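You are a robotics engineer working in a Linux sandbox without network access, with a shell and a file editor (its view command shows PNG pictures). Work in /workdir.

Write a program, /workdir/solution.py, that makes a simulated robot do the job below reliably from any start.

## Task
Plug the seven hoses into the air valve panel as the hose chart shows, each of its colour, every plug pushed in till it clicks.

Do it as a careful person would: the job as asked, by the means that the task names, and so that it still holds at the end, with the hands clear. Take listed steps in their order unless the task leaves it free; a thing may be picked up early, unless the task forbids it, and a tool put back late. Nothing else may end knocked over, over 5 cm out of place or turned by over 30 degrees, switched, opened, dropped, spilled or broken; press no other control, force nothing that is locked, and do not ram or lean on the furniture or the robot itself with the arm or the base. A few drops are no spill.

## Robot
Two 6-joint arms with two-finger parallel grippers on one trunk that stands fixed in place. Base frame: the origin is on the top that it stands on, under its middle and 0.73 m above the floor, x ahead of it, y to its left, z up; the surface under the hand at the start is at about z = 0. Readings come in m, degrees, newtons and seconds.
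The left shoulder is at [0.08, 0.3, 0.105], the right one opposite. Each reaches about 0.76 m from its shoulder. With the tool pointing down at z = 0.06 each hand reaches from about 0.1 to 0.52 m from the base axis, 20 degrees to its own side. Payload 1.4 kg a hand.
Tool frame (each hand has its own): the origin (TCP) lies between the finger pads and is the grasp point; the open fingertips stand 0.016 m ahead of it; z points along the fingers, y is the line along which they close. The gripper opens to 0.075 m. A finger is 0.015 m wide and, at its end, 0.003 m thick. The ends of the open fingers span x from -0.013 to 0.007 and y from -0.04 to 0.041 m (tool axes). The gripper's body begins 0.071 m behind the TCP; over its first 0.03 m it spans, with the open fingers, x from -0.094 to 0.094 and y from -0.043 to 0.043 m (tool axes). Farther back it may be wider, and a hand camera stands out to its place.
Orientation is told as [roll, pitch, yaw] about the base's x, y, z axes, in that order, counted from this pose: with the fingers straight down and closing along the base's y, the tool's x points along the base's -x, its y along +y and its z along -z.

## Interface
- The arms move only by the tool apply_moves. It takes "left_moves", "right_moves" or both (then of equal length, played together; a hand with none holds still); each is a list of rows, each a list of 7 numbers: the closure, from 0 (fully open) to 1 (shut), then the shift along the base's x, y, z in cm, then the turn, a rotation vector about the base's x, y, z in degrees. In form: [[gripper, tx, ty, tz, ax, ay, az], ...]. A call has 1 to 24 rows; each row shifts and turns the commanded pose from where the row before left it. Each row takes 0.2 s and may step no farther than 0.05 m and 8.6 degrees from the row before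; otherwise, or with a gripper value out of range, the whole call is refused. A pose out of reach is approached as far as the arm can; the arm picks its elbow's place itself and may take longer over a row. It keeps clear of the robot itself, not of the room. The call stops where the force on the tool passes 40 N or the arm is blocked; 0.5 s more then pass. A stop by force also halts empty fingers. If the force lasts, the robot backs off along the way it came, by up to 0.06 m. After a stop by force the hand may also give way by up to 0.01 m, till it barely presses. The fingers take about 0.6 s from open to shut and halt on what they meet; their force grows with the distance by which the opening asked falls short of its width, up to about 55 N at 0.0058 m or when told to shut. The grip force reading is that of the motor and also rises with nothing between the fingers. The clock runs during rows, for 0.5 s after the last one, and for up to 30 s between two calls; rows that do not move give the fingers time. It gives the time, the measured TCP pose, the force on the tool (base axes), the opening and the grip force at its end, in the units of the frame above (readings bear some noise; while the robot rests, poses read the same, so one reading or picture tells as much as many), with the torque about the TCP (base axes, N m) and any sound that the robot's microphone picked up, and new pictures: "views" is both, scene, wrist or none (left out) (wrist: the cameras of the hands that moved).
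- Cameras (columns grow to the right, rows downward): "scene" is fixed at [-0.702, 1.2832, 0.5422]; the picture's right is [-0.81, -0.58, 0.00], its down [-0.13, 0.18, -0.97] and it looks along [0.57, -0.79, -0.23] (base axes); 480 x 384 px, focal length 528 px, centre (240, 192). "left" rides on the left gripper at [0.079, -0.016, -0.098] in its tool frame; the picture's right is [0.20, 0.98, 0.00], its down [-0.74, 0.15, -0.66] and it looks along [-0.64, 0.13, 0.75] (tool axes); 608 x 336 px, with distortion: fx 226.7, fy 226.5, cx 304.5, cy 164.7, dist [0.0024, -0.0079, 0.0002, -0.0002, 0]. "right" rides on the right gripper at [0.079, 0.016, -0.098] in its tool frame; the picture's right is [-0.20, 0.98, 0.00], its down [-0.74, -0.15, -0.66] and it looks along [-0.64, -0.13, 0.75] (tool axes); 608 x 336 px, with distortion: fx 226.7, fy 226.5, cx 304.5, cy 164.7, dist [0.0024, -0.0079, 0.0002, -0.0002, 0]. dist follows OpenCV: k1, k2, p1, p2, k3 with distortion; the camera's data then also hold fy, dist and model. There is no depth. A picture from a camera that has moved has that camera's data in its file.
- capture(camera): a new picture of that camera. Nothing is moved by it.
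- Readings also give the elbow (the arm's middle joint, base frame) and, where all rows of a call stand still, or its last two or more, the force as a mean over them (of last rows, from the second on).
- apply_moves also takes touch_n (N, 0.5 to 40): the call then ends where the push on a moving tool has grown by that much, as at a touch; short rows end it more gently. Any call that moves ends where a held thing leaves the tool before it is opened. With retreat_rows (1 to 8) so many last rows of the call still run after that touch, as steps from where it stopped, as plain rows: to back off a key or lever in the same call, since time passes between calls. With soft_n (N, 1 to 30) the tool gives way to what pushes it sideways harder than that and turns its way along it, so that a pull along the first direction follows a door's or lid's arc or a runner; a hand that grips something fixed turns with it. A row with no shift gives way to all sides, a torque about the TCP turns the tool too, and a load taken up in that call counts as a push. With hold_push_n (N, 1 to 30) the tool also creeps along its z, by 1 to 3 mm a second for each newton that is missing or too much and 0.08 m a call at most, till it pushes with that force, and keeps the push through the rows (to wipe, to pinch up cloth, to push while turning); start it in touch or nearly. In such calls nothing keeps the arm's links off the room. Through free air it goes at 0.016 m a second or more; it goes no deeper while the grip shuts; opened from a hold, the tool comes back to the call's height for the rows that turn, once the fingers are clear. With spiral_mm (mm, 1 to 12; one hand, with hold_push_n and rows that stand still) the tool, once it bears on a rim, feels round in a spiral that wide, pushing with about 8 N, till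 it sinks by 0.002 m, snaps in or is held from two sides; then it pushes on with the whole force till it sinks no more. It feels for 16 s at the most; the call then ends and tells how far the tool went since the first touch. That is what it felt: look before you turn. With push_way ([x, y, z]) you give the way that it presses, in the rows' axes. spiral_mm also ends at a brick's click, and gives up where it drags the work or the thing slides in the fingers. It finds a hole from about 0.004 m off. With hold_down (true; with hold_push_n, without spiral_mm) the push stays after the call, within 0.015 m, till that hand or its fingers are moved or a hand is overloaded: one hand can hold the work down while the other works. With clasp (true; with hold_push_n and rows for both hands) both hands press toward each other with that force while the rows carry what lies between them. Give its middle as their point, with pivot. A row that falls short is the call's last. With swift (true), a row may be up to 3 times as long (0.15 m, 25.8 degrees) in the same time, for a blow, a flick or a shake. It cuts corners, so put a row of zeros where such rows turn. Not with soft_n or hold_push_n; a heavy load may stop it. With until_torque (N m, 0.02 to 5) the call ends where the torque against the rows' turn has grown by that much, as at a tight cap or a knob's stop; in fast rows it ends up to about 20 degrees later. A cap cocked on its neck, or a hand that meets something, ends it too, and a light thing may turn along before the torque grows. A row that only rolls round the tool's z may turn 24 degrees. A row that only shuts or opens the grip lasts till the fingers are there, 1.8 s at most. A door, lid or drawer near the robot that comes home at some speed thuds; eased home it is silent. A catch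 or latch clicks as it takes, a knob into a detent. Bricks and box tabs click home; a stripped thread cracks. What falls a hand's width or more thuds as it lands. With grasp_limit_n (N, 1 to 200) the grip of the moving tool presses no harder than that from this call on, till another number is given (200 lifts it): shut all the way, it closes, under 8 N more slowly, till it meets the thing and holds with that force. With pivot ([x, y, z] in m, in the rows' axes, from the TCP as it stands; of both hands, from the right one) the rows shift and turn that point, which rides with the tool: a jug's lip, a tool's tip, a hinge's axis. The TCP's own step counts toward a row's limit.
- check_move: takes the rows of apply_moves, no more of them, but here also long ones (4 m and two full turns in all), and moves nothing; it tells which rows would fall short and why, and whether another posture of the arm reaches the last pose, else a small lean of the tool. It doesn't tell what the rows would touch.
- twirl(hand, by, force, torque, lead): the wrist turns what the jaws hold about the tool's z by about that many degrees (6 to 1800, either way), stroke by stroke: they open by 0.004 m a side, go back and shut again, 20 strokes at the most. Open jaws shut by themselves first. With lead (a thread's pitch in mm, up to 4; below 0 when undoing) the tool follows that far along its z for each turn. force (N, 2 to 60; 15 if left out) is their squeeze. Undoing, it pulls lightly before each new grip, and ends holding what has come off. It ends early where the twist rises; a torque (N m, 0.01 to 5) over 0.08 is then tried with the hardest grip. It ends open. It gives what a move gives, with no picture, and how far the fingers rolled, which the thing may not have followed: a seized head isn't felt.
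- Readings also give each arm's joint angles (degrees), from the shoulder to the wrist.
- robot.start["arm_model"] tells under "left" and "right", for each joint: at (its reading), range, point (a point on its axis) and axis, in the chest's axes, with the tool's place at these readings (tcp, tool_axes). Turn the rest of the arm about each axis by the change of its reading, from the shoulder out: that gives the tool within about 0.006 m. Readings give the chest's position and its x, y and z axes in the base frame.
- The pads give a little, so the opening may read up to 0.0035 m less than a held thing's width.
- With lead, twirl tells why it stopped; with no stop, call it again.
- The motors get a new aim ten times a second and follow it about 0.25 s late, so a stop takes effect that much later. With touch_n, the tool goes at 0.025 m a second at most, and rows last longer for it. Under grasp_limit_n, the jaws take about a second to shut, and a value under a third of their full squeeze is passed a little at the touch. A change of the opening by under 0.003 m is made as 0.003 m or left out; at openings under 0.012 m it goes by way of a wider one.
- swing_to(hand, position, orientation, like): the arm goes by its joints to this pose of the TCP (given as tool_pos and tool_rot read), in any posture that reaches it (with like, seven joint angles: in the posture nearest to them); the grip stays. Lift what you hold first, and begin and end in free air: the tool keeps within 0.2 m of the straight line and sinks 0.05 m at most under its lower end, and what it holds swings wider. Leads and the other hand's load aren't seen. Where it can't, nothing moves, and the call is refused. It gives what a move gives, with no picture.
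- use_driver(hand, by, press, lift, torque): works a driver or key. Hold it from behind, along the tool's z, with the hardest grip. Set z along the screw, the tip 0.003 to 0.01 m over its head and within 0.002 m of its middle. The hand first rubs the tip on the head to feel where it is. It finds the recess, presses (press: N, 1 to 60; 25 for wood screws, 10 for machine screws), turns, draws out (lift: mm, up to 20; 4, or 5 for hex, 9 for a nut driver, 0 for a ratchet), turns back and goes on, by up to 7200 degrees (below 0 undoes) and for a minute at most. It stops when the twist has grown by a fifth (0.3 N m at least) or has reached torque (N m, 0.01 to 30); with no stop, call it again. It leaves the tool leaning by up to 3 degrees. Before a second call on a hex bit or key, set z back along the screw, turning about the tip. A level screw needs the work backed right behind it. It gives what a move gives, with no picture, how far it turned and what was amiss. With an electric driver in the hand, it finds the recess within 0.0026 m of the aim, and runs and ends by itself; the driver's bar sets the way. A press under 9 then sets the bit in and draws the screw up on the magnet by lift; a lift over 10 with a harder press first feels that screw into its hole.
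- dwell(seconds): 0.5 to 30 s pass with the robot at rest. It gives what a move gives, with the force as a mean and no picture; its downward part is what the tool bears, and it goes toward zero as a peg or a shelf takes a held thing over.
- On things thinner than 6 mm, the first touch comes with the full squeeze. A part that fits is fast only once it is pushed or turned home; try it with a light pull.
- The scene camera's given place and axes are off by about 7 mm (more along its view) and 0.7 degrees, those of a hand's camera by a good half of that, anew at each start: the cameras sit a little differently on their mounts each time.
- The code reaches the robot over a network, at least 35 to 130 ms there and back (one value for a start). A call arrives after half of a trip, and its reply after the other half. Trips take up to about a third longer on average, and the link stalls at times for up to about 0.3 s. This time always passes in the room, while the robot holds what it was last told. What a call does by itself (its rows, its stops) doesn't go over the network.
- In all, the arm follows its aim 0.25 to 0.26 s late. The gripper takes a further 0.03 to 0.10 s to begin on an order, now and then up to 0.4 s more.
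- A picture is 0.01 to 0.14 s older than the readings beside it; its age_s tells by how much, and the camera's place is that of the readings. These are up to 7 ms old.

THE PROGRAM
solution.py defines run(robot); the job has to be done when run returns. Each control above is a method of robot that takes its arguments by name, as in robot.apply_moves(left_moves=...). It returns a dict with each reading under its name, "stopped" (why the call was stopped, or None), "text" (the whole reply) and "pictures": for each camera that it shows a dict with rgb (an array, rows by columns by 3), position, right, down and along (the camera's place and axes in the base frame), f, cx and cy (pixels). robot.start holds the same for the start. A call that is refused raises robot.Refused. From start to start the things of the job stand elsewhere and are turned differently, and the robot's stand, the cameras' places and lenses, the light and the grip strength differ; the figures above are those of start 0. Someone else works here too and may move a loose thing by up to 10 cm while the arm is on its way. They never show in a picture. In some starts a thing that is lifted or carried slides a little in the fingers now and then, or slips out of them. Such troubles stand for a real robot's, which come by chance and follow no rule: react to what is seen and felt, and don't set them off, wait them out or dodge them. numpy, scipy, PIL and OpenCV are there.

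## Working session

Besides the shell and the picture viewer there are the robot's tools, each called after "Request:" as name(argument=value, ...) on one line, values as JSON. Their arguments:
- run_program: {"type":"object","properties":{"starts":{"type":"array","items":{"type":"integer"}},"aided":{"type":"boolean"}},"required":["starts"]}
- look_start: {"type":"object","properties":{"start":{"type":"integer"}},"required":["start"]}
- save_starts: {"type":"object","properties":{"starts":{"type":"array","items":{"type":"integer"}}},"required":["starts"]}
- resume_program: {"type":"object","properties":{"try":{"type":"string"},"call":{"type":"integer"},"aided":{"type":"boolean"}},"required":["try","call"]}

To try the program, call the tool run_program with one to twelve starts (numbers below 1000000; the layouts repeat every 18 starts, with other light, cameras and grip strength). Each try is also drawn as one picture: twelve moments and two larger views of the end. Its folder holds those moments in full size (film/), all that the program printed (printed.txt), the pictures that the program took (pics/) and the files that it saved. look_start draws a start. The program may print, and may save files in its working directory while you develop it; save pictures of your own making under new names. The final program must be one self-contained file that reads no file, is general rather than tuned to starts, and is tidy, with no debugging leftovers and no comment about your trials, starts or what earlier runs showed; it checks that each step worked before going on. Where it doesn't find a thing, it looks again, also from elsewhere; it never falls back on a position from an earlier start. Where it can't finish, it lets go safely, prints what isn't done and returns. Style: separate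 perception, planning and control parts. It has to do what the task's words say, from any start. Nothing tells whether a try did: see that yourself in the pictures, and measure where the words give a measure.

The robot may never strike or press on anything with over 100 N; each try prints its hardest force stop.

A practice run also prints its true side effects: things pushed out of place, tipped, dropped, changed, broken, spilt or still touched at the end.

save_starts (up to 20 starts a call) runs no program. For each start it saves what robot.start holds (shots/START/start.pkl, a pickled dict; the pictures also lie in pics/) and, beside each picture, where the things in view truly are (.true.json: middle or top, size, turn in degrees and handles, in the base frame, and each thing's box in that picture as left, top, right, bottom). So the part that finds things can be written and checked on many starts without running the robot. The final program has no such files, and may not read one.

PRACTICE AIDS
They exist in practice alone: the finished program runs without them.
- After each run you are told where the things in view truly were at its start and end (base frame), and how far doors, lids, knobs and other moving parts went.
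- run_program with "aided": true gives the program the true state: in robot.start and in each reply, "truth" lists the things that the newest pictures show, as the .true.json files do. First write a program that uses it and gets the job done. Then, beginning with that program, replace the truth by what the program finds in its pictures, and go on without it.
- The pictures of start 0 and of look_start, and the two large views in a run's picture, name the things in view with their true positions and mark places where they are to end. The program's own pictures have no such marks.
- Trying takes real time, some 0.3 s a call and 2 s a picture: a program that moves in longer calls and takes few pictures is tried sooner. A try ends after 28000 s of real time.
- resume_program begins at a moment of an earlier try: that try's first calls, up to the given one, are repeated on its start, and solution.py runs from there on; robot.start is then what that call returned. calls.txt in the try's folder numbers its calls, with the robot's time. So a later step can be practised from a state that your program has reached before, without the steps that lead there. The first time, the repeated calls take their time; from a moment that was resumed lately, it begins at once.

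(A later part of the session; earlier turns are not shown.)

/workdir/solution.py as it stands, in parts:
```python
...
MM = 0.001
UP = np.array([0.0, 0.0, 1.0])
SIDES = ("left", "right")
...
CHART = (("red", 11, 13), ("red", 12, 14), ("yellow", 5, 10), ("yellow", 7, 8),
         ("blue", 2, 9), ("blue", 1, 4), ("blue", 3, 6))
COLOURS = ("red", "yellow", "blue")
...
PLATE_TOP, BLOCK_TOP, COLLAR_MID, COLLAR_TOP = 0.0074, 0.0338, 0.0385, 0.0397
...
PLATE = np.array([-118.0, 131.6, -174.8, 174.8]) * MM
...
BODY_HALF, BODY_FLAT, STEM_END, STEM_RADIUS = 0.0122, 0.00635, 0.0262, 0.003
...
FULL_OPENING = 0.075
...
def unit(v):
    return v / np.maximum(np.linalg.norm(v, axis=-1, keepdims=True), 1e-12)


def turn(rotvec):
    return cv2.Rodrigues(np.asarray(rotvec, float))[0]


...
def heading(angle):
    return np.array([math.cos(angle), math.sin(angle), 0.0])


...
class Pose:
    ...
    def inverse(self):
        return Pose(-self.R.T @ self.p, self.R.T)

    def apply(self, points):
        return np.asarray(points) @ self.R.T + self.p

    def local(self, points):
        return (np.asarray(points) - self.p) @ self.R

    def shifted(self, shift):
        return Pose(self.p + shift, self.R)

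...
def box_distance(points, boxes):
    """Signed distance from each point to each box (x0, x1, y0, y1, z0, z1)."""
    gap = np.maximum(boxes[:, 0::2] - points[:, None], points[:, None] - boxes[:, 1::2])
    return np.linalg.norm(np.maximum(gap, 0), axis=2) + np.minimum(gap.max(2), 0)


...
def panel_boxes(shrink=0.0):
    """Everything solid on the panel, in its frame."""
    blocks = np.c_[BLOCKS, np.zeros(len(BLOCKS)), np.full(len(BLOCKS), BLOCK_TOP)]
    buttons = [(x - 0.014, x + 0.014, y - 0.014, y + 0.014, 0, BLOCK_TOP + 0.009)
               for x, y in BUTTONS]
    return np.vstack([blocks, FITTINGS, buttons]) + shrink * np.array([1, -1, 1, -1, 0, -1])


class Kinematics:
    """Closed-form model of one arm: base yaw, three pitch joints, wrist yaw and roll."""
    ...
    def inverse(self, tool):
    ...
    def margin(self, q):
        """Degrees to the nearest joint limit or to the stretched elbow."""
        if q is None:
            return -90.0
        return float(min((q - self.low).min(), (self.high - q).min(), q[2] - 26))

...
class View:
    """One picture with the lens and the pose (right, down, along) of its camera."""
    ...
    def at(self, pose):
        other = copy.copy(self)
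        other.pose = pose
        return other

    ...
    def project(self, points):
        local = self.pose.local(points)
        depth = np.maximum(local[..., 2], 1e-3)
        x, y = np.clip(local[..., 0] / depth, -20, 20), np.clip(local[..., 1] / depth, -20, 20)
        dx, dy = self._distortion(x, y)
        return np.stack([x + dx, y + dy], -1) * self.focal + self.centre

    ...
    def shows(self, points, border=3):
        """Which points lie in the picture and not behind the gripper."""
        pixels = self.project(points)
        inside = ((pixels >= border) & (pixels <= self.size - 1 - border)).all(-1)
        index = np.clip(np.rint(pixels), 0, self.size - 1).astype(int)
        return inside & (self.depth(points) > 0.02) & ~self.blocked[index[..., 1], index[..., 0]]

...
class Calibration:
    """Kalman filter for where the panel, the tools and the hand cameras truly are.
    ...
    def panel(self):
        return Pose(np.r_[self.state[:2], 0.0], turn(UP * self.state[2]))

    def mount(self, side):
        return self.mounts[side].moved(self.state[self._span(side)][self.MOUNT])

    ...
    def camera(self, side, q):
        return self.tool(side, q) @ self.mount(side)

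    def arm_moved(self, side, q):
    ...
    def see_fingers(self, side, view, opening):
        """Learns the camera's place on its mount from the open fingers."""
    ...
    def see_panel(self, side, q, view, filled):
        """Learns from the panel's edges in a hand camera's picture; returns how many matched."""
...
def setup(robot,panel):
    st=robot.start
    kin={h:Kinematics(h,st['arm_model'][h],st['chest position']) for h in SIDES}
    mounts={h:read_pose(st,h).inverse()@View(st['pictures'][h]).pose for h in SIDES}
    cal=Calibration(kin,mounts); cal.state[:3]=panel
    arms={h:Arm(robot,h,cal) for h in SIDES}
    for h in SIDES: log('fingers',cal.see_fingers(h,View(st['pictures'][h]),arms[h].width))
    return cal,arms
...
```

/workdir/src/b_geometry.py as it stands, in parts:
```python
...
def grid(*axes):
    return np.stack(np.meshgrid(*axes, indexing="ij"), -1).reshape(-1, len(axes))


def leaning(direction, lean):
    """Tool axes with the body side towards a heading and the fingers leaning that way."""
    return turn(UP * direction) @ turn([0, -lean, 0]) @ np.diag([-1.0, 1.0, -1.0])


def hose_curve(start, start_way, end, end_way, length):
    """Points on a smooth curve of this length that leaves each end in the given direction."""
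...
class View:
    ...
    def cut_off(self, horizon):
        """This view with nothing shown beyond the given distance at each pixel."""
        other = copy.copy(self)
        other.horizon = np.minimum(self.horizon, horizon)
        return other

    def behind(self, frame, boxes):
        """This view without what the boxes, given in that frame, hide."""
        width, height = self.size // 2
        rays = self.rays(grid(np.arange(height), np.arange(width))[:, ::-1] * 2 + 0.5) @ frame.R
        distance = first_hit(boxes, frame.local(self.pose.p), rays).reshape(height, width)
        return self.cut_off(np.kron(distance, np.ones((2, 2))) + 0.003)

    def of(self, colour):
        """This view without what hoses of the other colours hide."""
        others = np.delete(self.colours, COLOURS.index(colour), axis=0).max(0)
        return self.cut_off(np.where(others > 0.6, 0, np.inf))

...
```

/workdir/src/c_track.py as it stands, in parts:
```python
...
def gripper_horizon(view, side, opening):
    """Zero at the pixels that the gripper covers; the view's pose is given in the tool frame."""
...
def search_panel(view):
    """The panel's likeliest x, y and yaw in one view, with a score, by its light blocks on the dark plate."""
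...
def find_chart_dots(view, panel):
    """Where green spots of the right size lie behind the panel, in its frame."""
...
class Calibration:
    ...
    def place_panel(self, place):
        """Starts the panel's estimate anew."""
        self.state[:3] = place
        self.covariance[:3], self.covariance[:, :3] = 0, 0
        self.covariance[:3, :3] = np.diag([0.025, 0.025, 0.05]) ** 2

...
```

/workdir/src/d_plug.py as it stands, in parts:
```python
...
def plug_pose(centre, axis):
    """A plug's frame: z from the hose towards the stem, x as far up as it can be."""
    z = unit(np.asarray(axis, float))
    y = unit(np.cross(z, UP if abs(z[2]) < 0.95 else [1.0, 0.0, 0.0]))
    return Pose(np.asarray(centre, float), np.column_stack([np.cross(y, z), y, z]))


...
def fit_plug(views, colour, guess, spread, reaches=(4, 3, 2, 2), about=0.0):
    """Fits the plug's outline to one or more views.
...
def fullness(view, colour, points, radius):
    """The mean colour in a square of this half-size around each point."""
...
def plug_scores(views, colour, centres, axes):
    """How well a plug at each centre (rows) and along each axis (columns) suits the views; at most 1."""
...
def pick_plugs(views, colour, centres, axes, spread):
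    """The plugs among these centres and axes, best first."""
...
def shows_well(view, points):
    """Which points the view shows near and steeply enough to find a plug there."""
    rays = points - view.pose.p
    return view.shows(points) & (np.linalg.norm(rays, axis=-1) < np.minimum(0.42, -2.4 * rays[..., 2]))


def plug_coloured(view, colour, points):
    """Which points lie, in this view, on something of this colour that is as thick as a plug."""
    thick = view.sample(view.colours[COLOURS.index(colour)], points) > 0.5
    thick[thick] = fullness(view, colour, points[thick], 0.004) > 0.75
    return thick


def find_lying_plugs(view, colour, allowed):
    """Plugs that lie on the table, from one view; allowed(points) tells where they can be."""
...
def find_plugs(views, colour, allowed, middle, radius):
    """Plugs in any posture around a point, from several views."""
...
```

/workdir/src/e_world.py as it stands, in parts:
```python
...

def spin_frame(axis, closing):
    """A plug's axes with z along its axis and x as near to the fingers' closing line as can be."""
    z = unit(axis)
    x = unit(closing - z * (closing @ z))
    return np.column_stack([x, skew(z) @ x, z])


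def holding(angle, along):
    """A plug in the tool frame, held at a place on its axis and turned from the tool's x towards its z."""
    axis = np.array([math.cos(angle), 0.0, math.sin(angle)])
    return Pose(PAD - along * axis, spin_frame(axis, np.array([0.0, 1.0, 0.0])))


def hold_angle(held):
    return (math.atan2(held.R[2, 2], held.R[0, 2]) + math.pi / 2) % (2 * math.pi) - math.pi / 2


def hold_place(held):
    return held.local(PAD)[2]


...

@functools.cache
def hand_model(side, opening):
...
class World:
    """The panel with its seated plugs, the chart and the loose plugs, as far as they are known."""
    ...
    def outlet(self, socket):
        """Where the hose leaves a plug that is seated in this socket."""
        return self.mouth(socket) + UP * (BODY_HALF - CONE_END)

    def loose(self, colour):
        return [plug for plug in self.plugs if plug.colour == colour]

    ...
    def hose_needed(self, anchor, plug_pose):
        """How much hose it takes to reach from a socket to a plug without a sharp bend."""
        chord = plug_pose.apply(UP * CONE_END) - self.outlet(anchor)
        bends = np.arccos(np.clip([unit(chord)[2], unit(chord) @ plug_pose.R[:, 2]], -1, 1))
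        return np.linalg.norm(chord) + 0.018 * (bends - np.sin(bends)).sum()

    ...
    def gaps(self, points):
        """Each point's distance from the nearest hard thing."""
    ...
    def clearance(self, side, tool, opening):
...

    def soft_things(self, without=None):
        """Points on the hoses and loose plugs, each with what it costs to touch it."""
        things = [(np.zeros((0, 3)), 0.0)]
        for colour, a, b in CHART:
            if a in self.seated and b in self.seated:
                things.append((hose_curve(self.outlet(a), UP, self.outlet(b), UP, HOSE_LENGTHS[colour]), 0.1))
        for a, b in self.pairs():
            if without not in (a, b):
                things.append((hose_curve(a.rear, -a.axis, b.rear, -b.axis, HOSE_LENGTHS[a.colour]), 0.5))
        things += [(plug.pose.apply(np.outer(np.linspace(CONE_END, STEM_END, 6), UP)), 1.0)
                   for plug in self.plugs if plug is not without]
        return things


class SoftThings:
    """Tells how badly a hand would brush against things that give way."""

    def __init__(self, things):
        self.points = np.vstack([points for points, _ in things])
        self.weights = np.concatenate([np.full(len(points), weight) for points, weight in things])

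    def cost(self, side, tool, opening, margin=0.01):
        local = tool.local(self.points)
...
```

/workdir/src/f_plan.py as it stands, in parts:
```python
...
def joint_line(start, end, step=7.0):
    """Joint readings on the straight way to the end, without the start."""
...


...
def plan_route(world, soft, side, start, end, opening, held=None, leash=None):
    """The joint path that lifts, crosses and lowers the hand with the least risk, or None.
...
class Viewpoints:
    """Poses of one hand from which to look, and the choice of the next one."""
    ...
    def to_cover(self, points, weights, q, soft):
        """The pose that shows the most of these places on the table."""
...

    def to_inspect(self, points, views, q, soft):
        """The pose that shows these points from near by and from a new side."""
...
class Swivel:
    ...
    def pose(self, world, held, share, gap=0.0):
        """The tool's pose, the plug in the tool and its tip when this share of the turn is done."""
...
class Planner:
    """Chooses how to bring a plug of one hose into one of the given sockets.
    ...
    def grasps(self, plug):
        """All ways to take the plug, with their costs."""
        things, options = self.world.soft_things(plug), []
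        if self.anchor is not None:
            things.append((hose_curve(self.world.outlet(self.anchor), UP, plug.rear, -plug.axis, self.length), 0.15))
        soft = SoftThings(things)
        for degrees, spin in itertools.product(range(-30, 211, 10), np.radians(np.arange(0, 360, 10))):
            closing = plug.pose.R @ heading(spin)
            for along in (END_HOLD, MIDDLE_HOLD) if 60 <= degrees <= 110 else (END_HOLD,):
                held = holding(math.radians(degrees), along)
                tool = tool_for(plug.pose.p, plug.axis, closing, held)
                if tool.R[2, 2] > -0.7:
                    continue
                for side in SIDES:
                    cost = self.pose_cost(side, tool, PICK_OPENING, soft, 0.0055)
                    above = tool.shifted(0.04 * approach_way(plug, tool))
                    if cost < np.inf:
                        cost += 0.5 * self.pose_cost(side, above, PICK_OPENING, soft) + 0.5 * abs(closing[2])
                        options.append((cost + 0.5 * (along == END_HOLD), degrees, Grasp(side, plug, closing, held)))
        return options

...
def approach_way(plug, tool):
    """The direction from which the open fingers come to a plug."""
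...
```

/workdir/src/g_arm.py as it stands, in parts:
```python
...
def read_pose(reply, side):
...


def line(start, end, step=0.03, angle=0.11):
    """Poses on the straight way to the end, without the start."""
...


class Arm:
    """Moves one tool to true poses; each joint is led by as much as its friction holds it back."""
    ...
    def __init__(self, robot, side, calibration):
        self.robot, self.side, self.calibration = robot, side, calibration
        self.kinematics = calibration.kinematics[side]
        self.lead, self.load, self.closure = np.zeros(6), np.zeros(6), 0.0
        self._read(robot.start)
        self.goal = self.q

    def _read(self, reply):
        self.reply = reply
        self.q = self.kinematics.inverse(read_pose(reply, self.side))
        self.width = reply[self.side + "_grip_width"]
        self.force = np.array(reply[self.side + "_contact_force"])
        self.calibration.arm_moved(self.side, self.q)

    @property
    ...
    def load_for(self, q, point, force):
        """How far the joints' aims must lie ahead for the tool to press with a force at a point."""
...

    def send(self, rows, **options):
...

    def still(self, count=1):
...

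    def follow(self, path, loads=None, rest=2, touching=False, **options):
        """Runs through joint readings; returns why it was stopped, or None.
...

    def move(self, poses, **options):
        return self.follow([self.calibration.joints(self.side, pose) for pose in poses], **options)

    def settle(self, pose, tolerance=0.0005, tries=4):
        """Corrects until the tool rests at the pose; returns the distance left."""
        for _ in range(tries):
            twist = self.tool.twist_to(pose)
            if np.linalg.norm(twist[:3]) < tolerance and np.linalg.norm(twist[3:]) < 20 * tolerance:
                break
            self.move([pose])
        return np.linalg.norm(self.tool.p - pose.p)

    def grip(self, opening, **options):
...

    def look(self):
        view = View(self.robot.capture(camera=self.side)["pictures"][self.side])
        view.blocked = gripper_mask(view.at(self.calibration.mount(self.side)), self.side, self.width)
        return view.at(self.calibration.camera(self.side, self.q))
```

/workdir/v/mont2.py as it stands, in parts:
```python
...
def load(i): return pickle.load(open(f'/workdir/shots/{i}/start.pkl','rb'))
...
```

```bash
cd /workdir; python3 - <<'E'
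s=open('src/g_arm.py').read()
a=s.index('    def settle(')
s=s[:a]+'''    def grip(self, opening, force=200):
        self.closure = 1 - opening / FULL_OPENING
        self.send(self.still(), grasp_limit_n=force)

    def picture(self):
        """What the hand's camera shows past the gripper, posed in the tool frame."""
        view = View(self.robot.capture(camera=self.side)["pictures"][self.side]).at(self.calibration.mount(self.side))
        return view.cut_off(gripper_horizon(view, self.side, self.width))
'''
s=s.replace('''    def move(self, poses, **options):
        return self.follow([self.calibration.joints(self.side, pose) for pose in poses], **options)

''','')
s=s.replace('''        self.force = np.array(reply[self.side + "_contact_force"])
''','''        self.force = np.array(reply[self.side + "_contact_force"])
        self.clicks += "snap" in reply["text"] or "click" in reply["text"]
''').replace('''        self.lead, self.load, self.closure = np.zeros(6), np.zeros(6), 0.0
''','''        self.lead, self.load, self.closure, self.clicks = np.zeros(6), np.zeros(6), 0.0, 0
''')
open('src/g_arm.py','w').write(s)

s=open('src/d_plug.py').read()
s+='''

def refind_plug(view, plug):
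    """The plug near where it was and at the same height, from one view; or None."""
    view, offsets = view.of(plug.colour), np.arange(-0.026, 0.027, 0.002)
    centres = plug.pose.p + grid(offsets, offsets, [0.0])
    centres = centres[view.shows(centres)]
    tips = grid(*[(-0.25, 0.0, 0.25)] * 2, [0.0]) * (not plug.lies_flat)
    axes = np.unique(unit(np.vstack([tips + turn(UP * yaw) @ plug.axis for yaw in (-0.4, -0.2, 0.0, 0.2, 0.4)])), axis=0)
    level = np.sqrt(1 - (UP @ plug_pose(plug.pose.p, plug.axis).R) ** 2 + 1e-9)
    spread = np.r_[0.0005 + 0.003 * level, 0.15, 0.02 if plug.lies_flat else 0.1, 0.4]
    found = pick_plugs([view], plug.colour, centres[plug_coloured(view, plug.colour, centres)], axes, spread)
    return min(found, key=lambda other: np.linalg.norm(other.pose.p - plug.pose.p), default=None)


def joined(view, colour, a, b):
    """Whether one unbroken patch of this colour reaches from one point to the other."""
    ends = np.array([a, b])
    mask = cv2.dilate((view.colours[COLOURS.index(colour)] > 0.3).astype(np.uint8), np.ones((3, 3), np.uint8))
    pixels = np.rint(view.project(ends)).astype(int)
    if (pixels < 0).any() or (pixels >= view.size).any():
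        return False
    first, second = cv2.connectedComponents(mask)[1][pixels[:, 1], pixels[:, 0]]
    return bool(first == second > 0)
'''
open('src/d_plug.py','w').write(s)

s=open('src/e_world.py').read()
s=s.replace('''    def loose(self, colour):''','''    def seat(self, socket):
        return plug_pose(self.mouth(socket) + UP * BODY_HALF, -UP)

    def note(self, plug):
        """Enters a loose plug in place of what was known there; returns whether it is new."""
        twins = [other for other in self.loose(plug.colour) if np.linalg.norm(other.pose.p - plug.pose.p) < 0.015]
        self.forget(*twins)
        self.plugs.append(plug)
        return not twins

    def forget(self, *plugs):
        self.plugs = [plug for plug in self.plugs if plug not in plugs]

    def loose(self, colour):''')
s=s.replace('''        return things

''','''        return things

    def hanging_hose(self, anchor, plug=None):
        """The same for a hose with one plug seated; without the other's place, wherever it may hang."""
        start, length = self.outlet(anchor), HOSE_LENGTHS[self.seated[anchor]]
        if plug is not None:
            return [(hose_curve(start, UP, plug.rear, -plug.axis, length), 0.15)]
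        return [(hose_curve(start, UP, start + 0.06 * heading(angle) - 0.02 * UP, UP, length), 0.05)
                for angle in np.arange(6) * math.pi / 3]

''')
open('src/e_world.py','w').write(s)
s=open('src/f_plan.py').read()
s=s.replace('''        things, options = self.world.soft_things(plug), []
        if self.anchor is not None:
            things.append((hose_curve(self.world.outlet(self.anchor), UP, plug.rear, -plug.axis, self.length), 0.15))
        soft = SoftThings(things)
''','''        hose = [] if self.anchor is None else self.world.hanging_hose(self.anchor, plug)
        soft, options = SoftThings(self.world.soft_things(plug) + hose), []
''')
open('src/f_plan.py','w').write(s)
E
cat > src/h_hand.py <<'E'


class Trouble(Exception):
    """A step has not worked out."""


class Hand:
    """What one arm can do: travel, look, and take, stand up, insert and put back a plug."""

    LIGHT_GRIP = 5
    # Steps of a push: how far the plug's tip is aimed under the socket's mouth, and the force.
    PROBE = ((0, 0), (0.002, 0), (0.003, 0.3), (0.004, 0.5), (0.005, 0.8), (0.006, 1), (0.008, 2), (0.009, 4),
             (0.009, 5))
    PUSHES = (((0.010, 7), (0.011, 10), (0.012, 13), (0.013, 16), (0.014, 19)), ((0.015, 23), (0.015, 26)))
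    SEARCH = np.array([(0, 0), (0, 0), (0, 0), (0, 1.5), (0, -1.5), (0, 0), (0, 3), (0, -3), (1.5, 0), (-1.5, 0)]) * MM

    def __init__(self, arm, world):
        self.arm, self.world, self.side, self.calibration = arm, world, arm.side, world.calibration
        self.held = self.grasp = self.leash = None
        self.viewpoints = None

    def joints(self, tool):
        q = self.calibration.joints(self.side, tool)
        if q is None or self.arm.kinematics.margin(q) < -1:
            raise Trouble("a pose is out of reach")
        return q

    def run(self, path, **options):
        stopped = self.arm.follow(path, **options)
        if stopped or np.abs(self.arm.q - path[-1]).max() > 6:
            raise Trouble(f"the {self.side} arm was held up")

    def glide(self, tool, step=0.015, **options):
        self.run([self.joints(pose) for pose in line(self.arm.tool, tool, step)], **options)

    def settle(self, tool, tolerance):
        for _ in range(4):
            if np.linalg.norm((self.arm.tool.p - tool.p) * (1, 1, 0.4)) > tolerance:
                self.glide(tool)

    def feel_down(self, tool):
        """Goes towards a pose until something is touched; returns whether it was."""
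        path = [self.joints(pose) for pose in line(self.arm.tool, tool, 0.004)]
        return bool(self.arm.follow(path, rest=0, touch_n=3))

    def back_off(self, shift):
        """Eases any push, then moves by as much of the shift as is in reach."""
        tool = self.arm.tool
        poses = itertools.takewhile(lambda pose: self.calibration.margin(self.side, pose) > 0,
                                    line(tool, tool.shifted(shift), 0.012))
        self.arm.follow([self.arm.q] + [self.joints(pose) for pose in poses], touching=True)

    def travel(self, tool, things, opening=None):
        """Goes to a pose through free air, keeping off these soft things as far as can be."""
        if opening is not None:
            self.arm.closure = 1 - opening / FULL_OPENING
        width = 0.013 if self.held is not None else round(FULL_OPENING * (1 - self.arm.closure), 3)
        path = plan_route(self.world, SoftThings(things), self.side, self.arm.q, self.joints(tool), width,
                          self.held, self.leash)
        if path is None:
            raise Trouble(f"no free way for the {self.side} hand")
        self.run(path)

    def look(self):
        """A view from this hand, after the panel in it has been used to tell where the hand is."""
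        view = self.arm.picture()
        self.calibration.see_panel(self.side, self.arm.q, view, tuple(self.world.seated))
        return view.at(self.calibration.camera(self.side, self.arm.q))

    def find_again(self, grasp, drop=0.0):
        """Updates the grasp from a new view; drop is how much higher the hand was reckoned than it is."""
        view = self.look()
        plug = refind_plug(view.at(view.pose.shifted(-drop * UP)), grasp.plug)
        if plug is not None:
            grasp.plug.pose = plug.pose
        return plug is not None

    def take(self, grasp, things):
        """Takes a plug and lifts it."""
        way = approach_way(grasp.plug, grasp.tool)
        self.travel(grasp.tool.shifted(0.045 * way), things, PICK_OPENING)
        if not self.find_again(grasp):
            self.world.forget(grasp.plug)
            raise Trouble(f"the {grasp.plug.colour} plug is no longer where it was")
        for correction in range(3):
            drop = self.reach_for(grasp, way)
            if correction == 2 or not self.find_again(grasp, drop):
                break
            error = grasp.tool.p - self.arm.tool.p
            if np.linalg.norm((error - grasp.closing * 0.6 * (error @ grasp.closing))[:2]) < 0.0025:
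                break
        self.arm.grip(0.0, self.LIGHT_GRIP)
        if not 0.0105 < self.arm.width < 0.0155:
            raise Trouble("the fingers did not close on the plug's body")
        seen = self.arm.tool.shifted(-drop * UP).inverse() @ grasp.plug.pose
        self.held = Pose(seen.p * (1, 0, 1), spin_frame(seen.R[:, 2] * (1, 0, 1), np.array([0.0, 1.0, 0.0])))
        self.grasp = grasp
        self.back_off(0.04 * UP)

    def reach_for(self, grasp, way):
        """Brings the open fingers round the plug; returns the hand's error in height, if it touched."""
        room = self.world.clearance(self.side, grasp.tool, PICK_OPENING)
        if room > 0.002:
            self.glide(grasp.tool, 0.008)
            self.settle(grasp.tool, 0.002)
            return 0.0
        above = grasp.tool.shifted(-room * UP + 0.008 * way)
        if np.linalg.norm(self.arm.tool.p - above.p) < 0.02:
            self.back_off(0.006 * UP)
        self.glide(above, 0.008)
        if not self.feel_down(grasp.tool.shifted(-(room + 0.012) * UP)):
            return 0.0
        return self.world.clearance(self.side, self.arm.tool, PICK_OPENING)

    def see_held(self):
        """Measures how the plug lies between the fingers."""
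        view = self.look().at(self.calibration.mount(self.side))
        if self.arm.width < 0.0095:
            raise Trouble("the plug has slipped out")
        held = fit_held_plug(view, self.grasp.plug.colour, self.held)
        if held is None or not -0.0155 < hold_place(held) < 0.003:
            raise Trouble("the plug does not sit well in the fingers")
        self.held = held

    def stand_up(self, swivel, things):
        """Turns the plug between the pads against a wall until it points straight down."""
        self.travel(swivel.pose(self.world, self.held, 0.0, 0.008)[0].shifted(0.025 * UP), things)
        before = hold_angle(self.held)
        self.see_held()
        if abs(hold_angle(self.held) - before) > 0.3:
            return
        self.arm.grip(0.0, self.LIGHT_GRIP)
        self.glide(swivel.pose(self.world, self.held, 0.0, 0.006)[0], 0.008)
        inward, path, loads = self.calibration.panel.R @ swivel.inward, [], []
        for share, gap, force in ([(0, 0.003, 0), (0, 0, 1.5), (0, 0, 2.5), (0, 0, 2.5)]
                                  + [(share, 0, 2.5) for share in np.linspace(0, 1, 17)[1:]] + [(1, 0, 3.5)]):
            tool, held, tip = swivel.pose(self.world, self.held, share, gap)
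            path.append(self.joints(tool))
            loads.append(self.arm.load_for(path[-1], tip, inward * force))
        self.run(path, loads=loads)
        self.held = held
        self.arm.grip(0.0)
        self.back_off(0.035 * UP - 0.008 * inward)

    def press(self, insertion, steps, offset, touching):
        """Pushes the plug down; returns how far its tip then is under the socket's mouth."""
        mouth = self.world.mouth(insertion.socket)
        path = [self.joints(insertion.tool(self.world, self.held, -depth).shifted(offset)) for depth, _ in steps]
        loads = [self.arm.load_for(q, mouth, -UP * force) for q, (_, force) in zip(path, steps)]
        self.arm.follow(path, loads, touching=touching)
        return mouth[2] - (self.arm.tool @ self.held).apply(UP * STEM_END)[2]

    def insert(self, insertion, things):
        """Finds the socket's mouth and pushes the plug in till it clicks."""
        self.arm.grip(0.0)
        self.travel(insertion.tool(self.world, self.held, 0.02), things)
        self.glide(insertion.tool(self.world, self.held, 0.006), 0.005)
        before, clicks = hold_angle(self.held), self.arm.clicks
        self.see_held()
        if abs(hold_angle(self.held) - before) > 0.3:
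            return False
        for attempt, (aside, ahead) in enumerate(self.SEARCH):
            offset = aside * insertion.closing + ahead * np.cross(insertion.closing, UP)
            self.settle(insertion.tool(self.world, self.held, 0.003).shifted(offset), 0.0006)
            depth = self.press(insertion, self.PROBE, offset, False)
            if depth > 0.0045:
                break
            self.learn_from_rim(insertion)
            self.back_off(0.005 * UP)
        else:
            raise Trouble(f"the mouth of socket {insertion.socket} was not found")
        offset = ((self.arm.tool @ self.held).apply(UP * STEM_END) - self.world.mouth(insertion.socket)) * (1, 1, 0)
        for steps in self.PUSHES:
            if self.arm.clicks == clicks:
                self.press(insertion, steps, offset, True)
        self.arm.follow([self.arm.q], touching=True)
        if self.arm.clicks == clicks:
            self.back_off(0.03 * UP)
            raise Trouble(f"the plug did not click in socket {insertion.socket}")
        self.release()
        return True

    def learn_from_rim(self, insertion):
        """With the plug's tip resting on the collar, its distance from the camera is known."""
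        self.arm.follow([self.arm.q], [self.arm.load_for(self.arm.q, self.world.mouth(insertion.socket), -UP)],
                        touching=True)
        self.see_held()
        tip, tool = self.held.apply(UP * STEM_END), self.arm.tool
        ray = unit(tip - self.calibration.mount(self.side).p)
        height = tool.apply(tip)[2] - COLLAR_TOP
        if abs(height) < 0.005:
            self.held = self.held.shifted(-ray * height / (tool.R @ ray)[2])

    def release(self):
        self.arm.grip(0.025)
        self.held = self.grasp = self.leash = None
        self.back_off(0.045 * unit(UP - self.arm.tool.R[:, 2]))

    def put_back(self, things):
        """Sets a plug that is still held down where it was taken, or else where the hand is, and lets go."""
        if self.held is not None and self.arm.width > 0.003:
            try:
                self.travel(self.grasp.tool.shifted(0.04 * UP), things)
                self.feel_down(self.arm.tool.shifted(-0.045 * UP))
            except Trouble:
                pass
        self.release()
E
cat >> src/d_plug.py <<'E'
E
cat > src/i_job.py <<'E'


# ======================================================================================
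# The job
# ======================================================================================

class Job:
    TRIES = 9

    def __init__(self, robot):
        start = robot.start
        kinematics = {side: Kinematics(side, start["arm_model"][side], start["chest position"]) for side in SIDES}
        mounts = {side: read_pose(start, side).inverse() @ View(start["pictures"][side]).pose for side in SIDES}
        self.robot, self.calibration = robot, Calibration(kinematics, mounts)
        self.world = World(self.calibration)
        self.hands = {side: Hand(Arm(robot, side, self.calibration), self.world) for side in SIDES}
        self.active, self.lost_at = None, None

    # ---------------------------------------------------------------- moving about

    def rest_pose(self, side):
        kinematics = self.calibration.kinematics[side]
        swing = kinematics.sign * 0.8
        return Pose(np.r_[kinematics.base[:2], 0.19] + 0.22 * heading(swing), leaning(swing, 0.4))

    def use(self, side, things):
        """The hand of that side, after the other one has made room."""
        if self.active not in (None, side):
            self.hands[self.active].travel(self.rest_pose(self.active), things)
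        self.active = side
        return self.hands[side]

    def look_from_best(self, choose, things, least):
        """The view from the pose that choose(viewpoints, joints, soft things) likes best, or None."""
        soft, options = SoftThings(things), []
        for side, hand in self.hands.items():
            worth, tool = choose(hand.viewpoints, hand.arm.q, soft)
            options.append((worth * (1.0 if side == self.active else 0.6), side, tool))
        worth, side, tool = max(options, key=lambda option: option[0])
        if worth <= least:
            return None
        hand = self.use(side, things)
        hand.travel(tool, things, FULL_OPENING)
        return self.take_in(hand.look())

    # ---------------------------------------------------------------- finding things

    def take_in(self, view):
        """Notes the chart in a view and drops the plugs that have gone; returns it without the panel."""
        world = self.world
        view = view.behind(self.calibration.panel, panel_boxes(tuple(world.seated)))
        for dot in find_chart_dots(view, self.calibration.panel):
            world.dot = dot if world.dot is None else (world.dot + dot) / 2
        for plug in list(world.plugs):
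            around = plug.pose.p + grid((-0.01, 0, 0.01), (-0.01, 0, 0.01), [0.0])
            if (shows_well(view.of(plug.colour), around).all()
                    and fullness(view, plug.colour, around, 0.004).max() < 0.3):
                world.forget(plug)
        return view

    def on_table(self, points):
        """Which points lie where a plug can lie on the table and be reached."""
        reach = np.linalg.norm(points[:, None, :2] - POSTS[1:, :2], axis=2).min(1)
        return (points[:, 0] > 0.0) & (reach < 0.68) & (self.world.gaps(points) > 0.003)

    def note_lying(self, view):
        for colour in COLOURS:
            for plug in find_lying_plugs(view, colour, self.on_table):
                if plug.score > 0.85:
                    self.world.note(plug)

    def find_panel(self):
        """Looks over the table with both hands until the panel's edges are matched; returns the views."""
        shots = []
        for swings in ((-0.6,), (-1.1, 0.0), (0.5,)):
            for side, hand in self.hands.items():
                arm = hand.arm
                for swing in np.multiply(swings, arm.kinematics.sign):
                    tool = Pose(np.r_[arm.kinematics.base[:2], 0.14] + 0.3 * heading(swing), leaning(swing, 0.0))
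                    hand.run(joint_line(arm.q, arm.kinematics.inverse(tool)))
                    view = arm.picture()
                    shots.append((*search_panel(view.at(self.calibration.camera(side, arm.q))), side, arm.q, view))
                hand.run(joint_line(arm.q, arm.kinematics.inverse(self.rest_pose(side))))
            shots.sort(key=lambda shot: -shot[0])
            self.calibration.place_panel(shots[0][1])
            views, matched = [], 0
            for _, _, side, q, view in shots:
                self.calibration.arm_moved(side, q)
                matched = max(matched, self.calibration.see_panel(side, q, view, ()))
                views.append(view.at(self.calibration.camera(side, q)))
            if shots[0][0] > 150 and matched > 130:
                return views
        raise Trouble("the valve panel was not found")

    def survey(self, enough, views=(), middle=None):
        """Looks over the table round the panel, or round a point, until enough() or all is seen."""
        places = grid(np.arange(0.06, 0.7, 0.03), np.arange(-0.81, 0.82, 0.03), [BODY_FLAT])
        if middle is None:
            distance = box_distance(self.calibration.panel.local(places), np.r_[PLATE, -1, 1][None])[:, 0]
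            weights = np.exp(-(distance / 0.16) ** 2)
        else:
            weights = np.exp(-(np.linalg.norm(places - middle, axis=1) / 0.13) ** 2)
        keep = self.on_table(places) & (weights > 0.02)
        places, weights, views = places[keep], weights[keep], list(views)
        for _ in range(16):
            for view in views:
                self.note_lying(view)
                weights[np.all([shows_well(view, places + shift) for shift in 0.015 * np.r_[np.eye(3), -np.eye(3)]],
                               axis=0)] *= 0.1
            if enough():
                return
            views = [self.look_from_best(lambda poses, q, soft: poses.to_cover(places, weights, q, soft),
                                         self.world.soft_things(), 0.2)]
            if views[0] is None:
                return

    def scan(self, colour, middle, radius, likely, anchor=None):
        """A plug of this colour, in any posture within a radius, that is not among the known ones."""
        world, views = self.world, []
        things = world.soft_things() + ([] if anchor is None else world.hanging_hose(anchor))
        around = middle * (1, 1, 0) + np.array([r * heading(a) + UP * z for r in np.array([0.25, 0.5, 0.8]) * radius
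                                                for a in np.arange(12) * math.pi / 6 for z in (0.01, 0.045)])
        near = likely * (1, 1, 0) + grid((-0.025, 0, 0.025), (-0.025, 0, 0.025), (0.015, 0.05))
        places, plug = near, None

        def allowed(points):
            known = np.array([other.pose.p for other in world.loose(colour)] + [(9.0, 9.0, 9.0)])
            return ((world.gaps(points) > 0.003) & (np.linalg.norm((points - middle)[:, :2], axis=1) < radius)
                    & (cKDTree(known).query(points)[0] > 0.018))

        def likelihood(candidate):
            if anchor is None:
                return candidate.score
            ties = np.mean([joined(view, colour, world.seat(anchor).p, candidate.pose.p) for view in views])
            return candidate.score + ties - 10 * max(0.0, world.hose_needed(anchor, candidate.pose) - HOSE_LENGTHS[colour])

        for count in range(1, 10):
            free = places[world.gaps(places) > 0.002]
            view = self.look_from_best(lambda poses, q, soft: poses.to_inspect(free, views, q, soft), things, 0.0)
            if view is None:
                break
            views.append(view)
            if count > 1:
                plug = max(find_plugs(views, colour, allowed, middle, radius), key=likelihood, default=None)
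            if plug is None:
                places = near if count < 3 else around
                continue
            places = plug.pose.apply(np.outer((-0.012, 0.0, 0.012), UP))
            if sum(view.of(colour).shows(places).all() for view in views) >= 3 or (plug.score > 0.9 and count > 1):
                break
        return plug

    def candidates(self, colour, anchor):
        """The plugs from which the next one is to be taken."""
        world = self.world
        if anchor is not None:
            plug = self.scan(colour, world.mouth(anchor), 0.75 * HOSE_LENGTHS[colour], self.lost_at, anchor)
            if plug is None:
                world.forget(*world.loose(colour))
                raise Trouble(f"the other plug of the hose in socket {anchor} was not found")
            return [plug]
        if self.lost_at is not None:
            count = len(world.loose(colour))
            self.survey(lambda: len(world.loose(colour)) > count, middle=self.lost_at)
            plug = None if len(world.loose(colour)) > count else self.scan(colour, self.lost_at, 0.18, self.lost_at)
            if plug is not None:
                world.note(plug)
            self.lost_at = None
        if not world.loose(colour):
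            self.survey(lambda: world.loose(colour))
        if not world.loose(colour):
            self.lost_at = self.calibration.panel.p
            raise Trouble(f"no loose {colour} plug was found")
        return world.loose(colour)

    # ---------------------------------------------------------------- plugging

    def plug_in(self, colour, sockets, anchor, daring):
        """Brings one plug of a hose into one of the sockets."""
        world = self.world
        plugs = self.candidates(colour, anchor)
        planner, goal = Planner(world, colour, sockets, anchor, daring), world.mouth(sockets[0])
        _, grasp = planner.grasp(plugs, lambda option: 5 * np.linalg.norm(option.plug.pose.p - goal)
                                 + 0.4 * (option.side != self.active))
        if grasp is None:
            raise Trouble(f"no {colour} plug can be reached")
        partner = world.partner(grasp.plug)
        things = world.soft_things() + ([] if anchor is None else world.hanging_hose(anchor, grasp.plug))
        hand = self.use(grasp.side, things)
        self.lost_at = grasp.plug.pose.p
        hand.take(grasp, things)
        world.forget(grasp.plug, partner)
        hand.leash = None if anchor is None else (anchor, HOSE_LENGTHS[colour])
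        aside = 0.0 if partner is None else np.sign(grasp.closing @ (partner.pose.p - grasp.plug.pose.p))
        planner, things = Planner(world, colour, sockets, anchor, daring), world.soft_things()
        for _ in range(4):
            cost, insertion = planner.insertion(hand.side, hand.held, hand.arm.q, aside)
            swivel_cost, swivel = planner.swivel(hand.side, hand.held, hand.arm.q)
            if swivel_cost < cost:
                hand.stand_up(swivel, things)
            elif insertion is None:
                break
            elif hand.insert(insertion, things):
                world.seated[insertion.socket] = colour
                self.lost_at = goal + 0.055 * aside * insertion.closing if anchor is None else None
                return
        raise Trouble("the plug could not be brought upright")

    def connect(self, colour, sockets):
        """Plugs one hose in at both ends, trying anew after any trouble."""
        failures = 0
        while failures < self.TRIES:
            empty = [n for n in sockets if n not in self.world.seated]
            if not empty:
                return
            anchor = next((n for n in sockets if n not in empty), None)
            if anchor is not None and self.lost_at is None:
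                self.lost_at = self.world.mouth(anchor)
            try:
                self.plug_in(colour, empty, anchor, 0.4 * failures)
            except (Trouble, self.robot.Refused) as trouble:
                failures += 1
                print(f"Hose {sockets[0]}-{sockets[1]}: {trouble}; trying again.")
                self.recover()
        self.lost_at = None

    def recover(self):
        hand = self.hands[self.active or SIDES[0]]
        holding_plug = hand.held is not None
        hand.put_back(self.world.soft_things())
        if holding_plug:
            self.lost_at = hand.arm.tool.p

    def prepare(self):
        for side, hand in self.hands.items():
            self.calibration.see_fingers(side, View(self.robot.start["pictures"][side]), hand.arm.width)
        views = [self.take_in(view) for view in self.find_panel()]
        for side, hand in self.hands.items():
            lens = View(self.robot.start["pictures"][side]).at(self.calibration.mount(side))
            hand.viewpoints = Viewpoints(self.world, side, lens.cut_off(gripper_horizon(lens, side, FULL_OPENING)))
        self.survey(lambda: len(self.world.plugs) >= 2 * len(CHART), views)

    def run(self):
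        self.prepare()
        for colour, *sockets in CHART:
            self.connect(colour, sockets)
        self.hands[self.active].travel(self.rest_pose(self.active), self.world.soft_things())


def run(robot):
    Job(robot).run()
E
python3 - <<'E'
s=open('/workdir/src/e_world.py').read()
# the hold geometry belongs with the plug's perception
a=s.index('def spin_frame'); b=s.index('@functools.cache')
hold=s[a:b]; s=s[:a]+s[b:]
open('/workdir/src/e_world.py','w').write(s)
d=open('/workdir/src/d_plug.py').read()
d+='\n\n'+hold+'''def fit_held_plug(view, colour, expected):
    """The plug between the fingers, from a view posed in the tool frame; or None."""
    view, spread = view.of(colour), (0.0005, 0.002, 0.002, 0.1, 0.02, 0.1)
    held, share = fit_plug([view], colour, expected, spread, (6, 4, 3, 2, 2), hold_place(expected))
    if share > 0.7:
        return held
    guesses = [holding(hold_angle(expected) + angle, along) for angle, along
               in grid(np.radians(np.arange(-90, 91, 10)), np.arange(-0.017, 0.011, 0.003))]
    guesses.sort(key=lambda guess: -plug_scores([view], colour, guess.p[None], guess.R[None, :, 2])[0, 0])
    fits = [fit_plug([view], colour, guess, spread, (6, 4, 3, 2, 2), hold_place(guess)) for guess in guesses[:4]]
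    held, share = max(fits + [(held, share + 0.15)], key=lambda fit: fit[1])
    return held if share > 0.5 else None
'''
open('/workdir/src/d_plug.py','w').write(d)
E
cat > dev/trace.py <<'E'


# ---------------- dev harness ----------------
import pickle, time, traceback, os, sys, types
np.set_printoptions(suppress=True, precision=1, linewidth=220)
SPY=None; T0=time.time(); DEPTH=[0]; D=math.degrees
def log(*a):
    with open('dev.txt','a') as f: print('[%d]'%(SPY.n if SPY else 0)+' '*DEPTH[0],*a,file=f)
class Spy:
    def __init__(s,robot,n0=0):
        s.r=robot; s.start=robot.start; s.Refused=robot.Refused; s.n=n0; s.truth=[]; s.t=0; s.pics=0; s.last=None
    def __getattr__(s,name):
        if name.startswith('__'): raise AttributeError(name)
        f=getattr(s.r,name)
        def g(**k):
            try: r=f(**k)
            except s.Refused as e: log('REFUSED',e); raise
            s.n+=1; s.t=r.get('time_s',s.t)
            if name=='capture': s.truth=r.get('truth',[]); s.pics+=1; cv2.imwrite('p%04d_%s.jpg'%(s.n,k['camera']),r['pictures'][k['camera']]['rgb'][...,2::-1],[1,92])
            if r.get('stopped'): log('STOP',r['stopped'][:110])
            for l in r['text'].split('\n'):
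                if not l.startswith(('left_','right_','time_s','chest','stopped')) and name!='capture' and l.strip(): log('>',l[:200])
            return r
        return g
    def __reduce__(s): return (dict,())
def hs(h): return 'none' if h is None else 'p%s phi %.0f along %.1f'%(h.p*1000,D(hold_angle(h)),hold_place(h)*1000)
def ps(p): return 'none' if p is None else '%s %s ax%s sc %.2f'%(p.colour,(p.pose.p*1000).round(),(p.axis*10),p.score)
def near_truth(colour,x):
    P=[t for t in SPY.truth if t['name']==colour+' hose plug']
    if not P: return None
    return min(P,key=lambda t:np.linalg.norm(np.array(t['centre'])-x))
def ts(colour,pose):
    x=pose.apply(UP*0.0031); t=near_truth(colour,x)
    return '' if t is None else '| truth d%s tilt %s (est %.0f)'%(((np.array(t['centre'])-x)*1000).round(),t['tilt'],D(math.acos(min(1,abs(pose.R[2,2])))))
def wrap(owner,name,before=None,after=None):
    f=owner[name] if isinstance(owner,dict) else getattr(owner,name)
    def g(*a,**k):
        if before: log(name,before(*a,**k))
        DEPTH[0]+=1; t=time.time()
        try: r=f(*a,**k)
        except Trouble as e:
            if not hasattr(e,'said'): e.said=1; log('TROUBLE',name,e)
            raise
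        finally: DEPTH[0]-=1
        if after: log(name,'->',after(r,*a,**k),'(%.1fs)'%(time.time()-t) if time.time()-t>1.5 else '')
        return r
    if isinstance(owner,dict): owner[name]=g
    else: setattr(owner,name,g)
def tl(T): return '%s h %.0f lean %.0f'%((T.p*1000).round(),D(math.atan2(-T.R[0,1],T.R[1,1])),D(math.acos(min(1,-T.R[2,2]))))
def tipof(h,i): return ((h.arm.tool@h.held).apply(UP*STEM_END)-h.world.mouth(i.socket))*1000
def save_ck(job,*a):
    vp={s:h.viewpoints for s,h in job.hands.items()}
    for h in job.hands.values(): h.viewpoints=None; h.arm.reply=None
    pickle.dump(job,open('ck_%d.pkl'%SPY.n,'wb'))
    if not os.path.exists('lens.pkl'): pickle.dump({s:v.lens for s,v in vp.items()},open('lens.pkl','wb'))
    for s,h in job.hands.items(): h.viewpoints=vp[s]
    return '==== %s sim %.0f real %.0f pics %d'%(a,SPY.t,time.time()-T0,SPY.pics)
G=globals()
wrap(Job,'plug_in',save_ck)
wrap(Job,'find_panel',None,lambda r,j:'%d views %s'%(len(r),j.calibration.state[:3]*1000))
wrap(Job,'survey',None,lambda r,j,*a,**k:'%s dot %s'%([len(j.world.loose(c)) for c in COLOURS],j.world.dot is not None))
wrap(Job,'scan',None,lambda r,j,c,*a,**k:ps(r)+(ts(c,r.pose) if r else ''))
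wrap(G,'find_plugs',None,lambda r,v,*a:'%d views: '%len(v)+'; '.join(ps(p) for p in r))
wrap(Hand,'take',lambda h,g,t:'%s %s | %s | tool %s'%(g.side,ps(g.plug),hs(g.held),tl(g.tool)),lambda r,h,*a:'%s w %.1f'%(hs(h.held),h.arm.width*1000))
wrap(Hand,'find_again',None,lambda r,h,g,drop=0:'%s %s drop %.1f err %s %s'%(r,ps(g.plug),drop*1000,(g.tool.p-h.arm.tool.p)*1000,ts(g.plug.colour,g.plug.pose)))
wrap(Hand,'see_held',None,lambda r,h:'%s w %.1f %s'%(hs(h.held),h.arm.width*1000,ts(h.grasp.plug.colour,h.arm.tool@h.held)))
wrap(Hand,'stand_up',lambda h,s,t:'%s sense %d slope %.0f end %.0f'%((s.spot[:2]*1000).round(),s.sense,D(s.slope),D(s.angle)))
wrap(Hand,'insert',lambda h,i,t:'%d %s'%(i.socket,tl(i.tool(h.world,h.held))),lambda r,*a:r)
wrap(Hand,'press',lambda h,i,*a:'from %s'%tipof(h,i),lambda r,h,i,*a:'tip %s F %s w %.1f'%(tipof(h,i),h.arm.force,h.arm.width*1000))
wrap(Hand,'learn_from_rim',None,lambda r,h,i:'tip %s %s'%(tipof(h,i),hs(h.held)))
wrap(Hand,'put_back',lambda *a:'')
wrap(Hand,'travel',None,lambda r,h,T,*a:'%s %s F %s'%(h.side,tl(T),h.arm.force))
for n in ('run','glide','joints'): wrap(Hand,n)
_run=run
def run(robot):
    global SPY
    m=types.ModuleType('<run_path>'); m.__dict__.update(globals()); sys.modules['<run_path>']=m
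    SPY=Spy(robot,RESUME[1] if RESUME else 0)
    try:
        if not RESUME: _run(SPY)
        else:
            job=pickle.load(open('/workdir/runs/%s/ck_%d.pkl'%RESUME,'rb')); job.robot=SPY
            lens=pickle.load(open('/workdir/runs/%s/lens.pkl'%RESUME[0],'rb'))
            for s,h in job.hands.items(): h.arm.robot=SPY; h.viewpoints=Viewpoints(job.world,s,lens[s])
            job.prepare=lambda:None
            del job.prepare; Job.prepare=lambda j:None
            job.run()
    except Stop: log('stopped by harness')
    except Exception: log(traceback.format_exc()); print(traceback.format_exc()[-400:])
    log('END sim %.0f real %.0f pics %d'%(SPY.t,time.time()-T0,SPY.pics))
class Stop(BaseException): pass
COUNT=[0]
_plug_in=Job.plug_in
def _limited(*a):
    COUNT[0]+=1
    if COUNT[0]>LIMIT: save_ck(a[0]); raise Stop
    return _plug_in(*a)
Job.plug_in=_limited
E
cat > dev/mk.sh <<'E'
#!/bin/bash
# mk.sh LIMIT [run call] : build solution.py with the tracer
cd /workdir; cat src/*.py dev/trace.py > solution.py
if [ -n "$2" ]; then echo "LIMIT=$1; RESUME=('$2',$3)" >> solution.py; else echo "LIMIT=$1; RESUME=None" >> solution.py; fi
python3 -c "import ast;ast.parse(open('/workdir/solution.py').read())"; python3 -m pyflakes src/../solution.py 2>/dev/null | grep undefined
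E
dev/mk.sh 2
```

```text
(no output)
```

Request:
run_program(starts=[2], aided=true)

```text
start 2: the program ran to its end; ended at 127 s after 66 calls; force stops 0; side effects: none; picture: runs/022_start2/film.png
truly, at the start (base frame, m): blue air hose middle [0.168, 0.238, 0.003]; blue hose plug middle [0.15, 0.158, 0.006], turned 160.0 degrees; blue hose plug middle [0.195, 0.161, 0.006], turned 164.0 degrees; blue air hose middle [0.213, -0.31, 0.003]; blue hose plug middle [0.209, -0.228, 0.006], turned 150.0 degrees; blue hose plug middle [0.253, -0.239, 0.006], turned 138.0 degrees; blue air hose middle [0.33, -0.332, 0.003]; blue hose plug middle [0.309, -0.253, 0.006], turned 162.0 degrees; blue hose plug middle [0.354, -0.254, 0.006], turned 150.0 degrees; yellow air hose middle [0.277, 0.346, 0.003]; yellow hose plug middle [0.281, 0.24, 0.006], turned 162.0 degrees; yellow hose plug middle [0.324, 0.251, 0.006], turned 170.0 degrees; yellow air hose middle [0.393, -0.353, 0.003]; yellow hose plug middle [0.399, -0.247, 0.006], turned 136.0 degrees; yellow hose plug middle [0.442, -0.259, 0.006], turned 138.0 degrees; red air hose middle [0.456, 0.354, 0.003]
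truly, at the end (base frame, m): blue air hose middle [0.168, 0.238, 0.003]; blue hose plug middle [0.15, 0.158, 0.006], turned 160.0 degrees; blue hose plug middle [0.195, 0.161, 0.006], turned 164.0 degrees; blue air hose middle [0.213, -0.31, 0.003]; blue hose plug middle [0.209, -0.228, 0.006], turned 150.0 degrees; blue hose plug middle [0.253, -0.239, 0.006], turned 138.0 degrees; blue air hose middle [0.33, -0.332, 0.003]; blue hose plug middle [0.309, -0.253, 0.006], turned 162.0 degrees; blue hose plug middle [0.354, -0.254, 0.006], turned 150.0 degrees; yellow air hose middle [0.277, 0.346, 0.003]; yellow hose plug middle [0.281, 0.24, 0.006], turned 162.0 degrees; yellow hose plug middle [0.324, 0.251, 0.006], turned 170.0 degrees; yellow air hose middle [0.393, -0.353, 0.003]; yellow hose plug middle [0.399, -0.247, 0.006], turned 136.0 degrees; yellow hose plug middle [0.442, -0.259, 0.006], turned 138.0 degrees; red air hose middle [0.457, 0.347, 0.003]
Hose 12-14: the plug did not click in socket 12; trying again.
Hose 12-14: a pose is out of reach; trying again.
```

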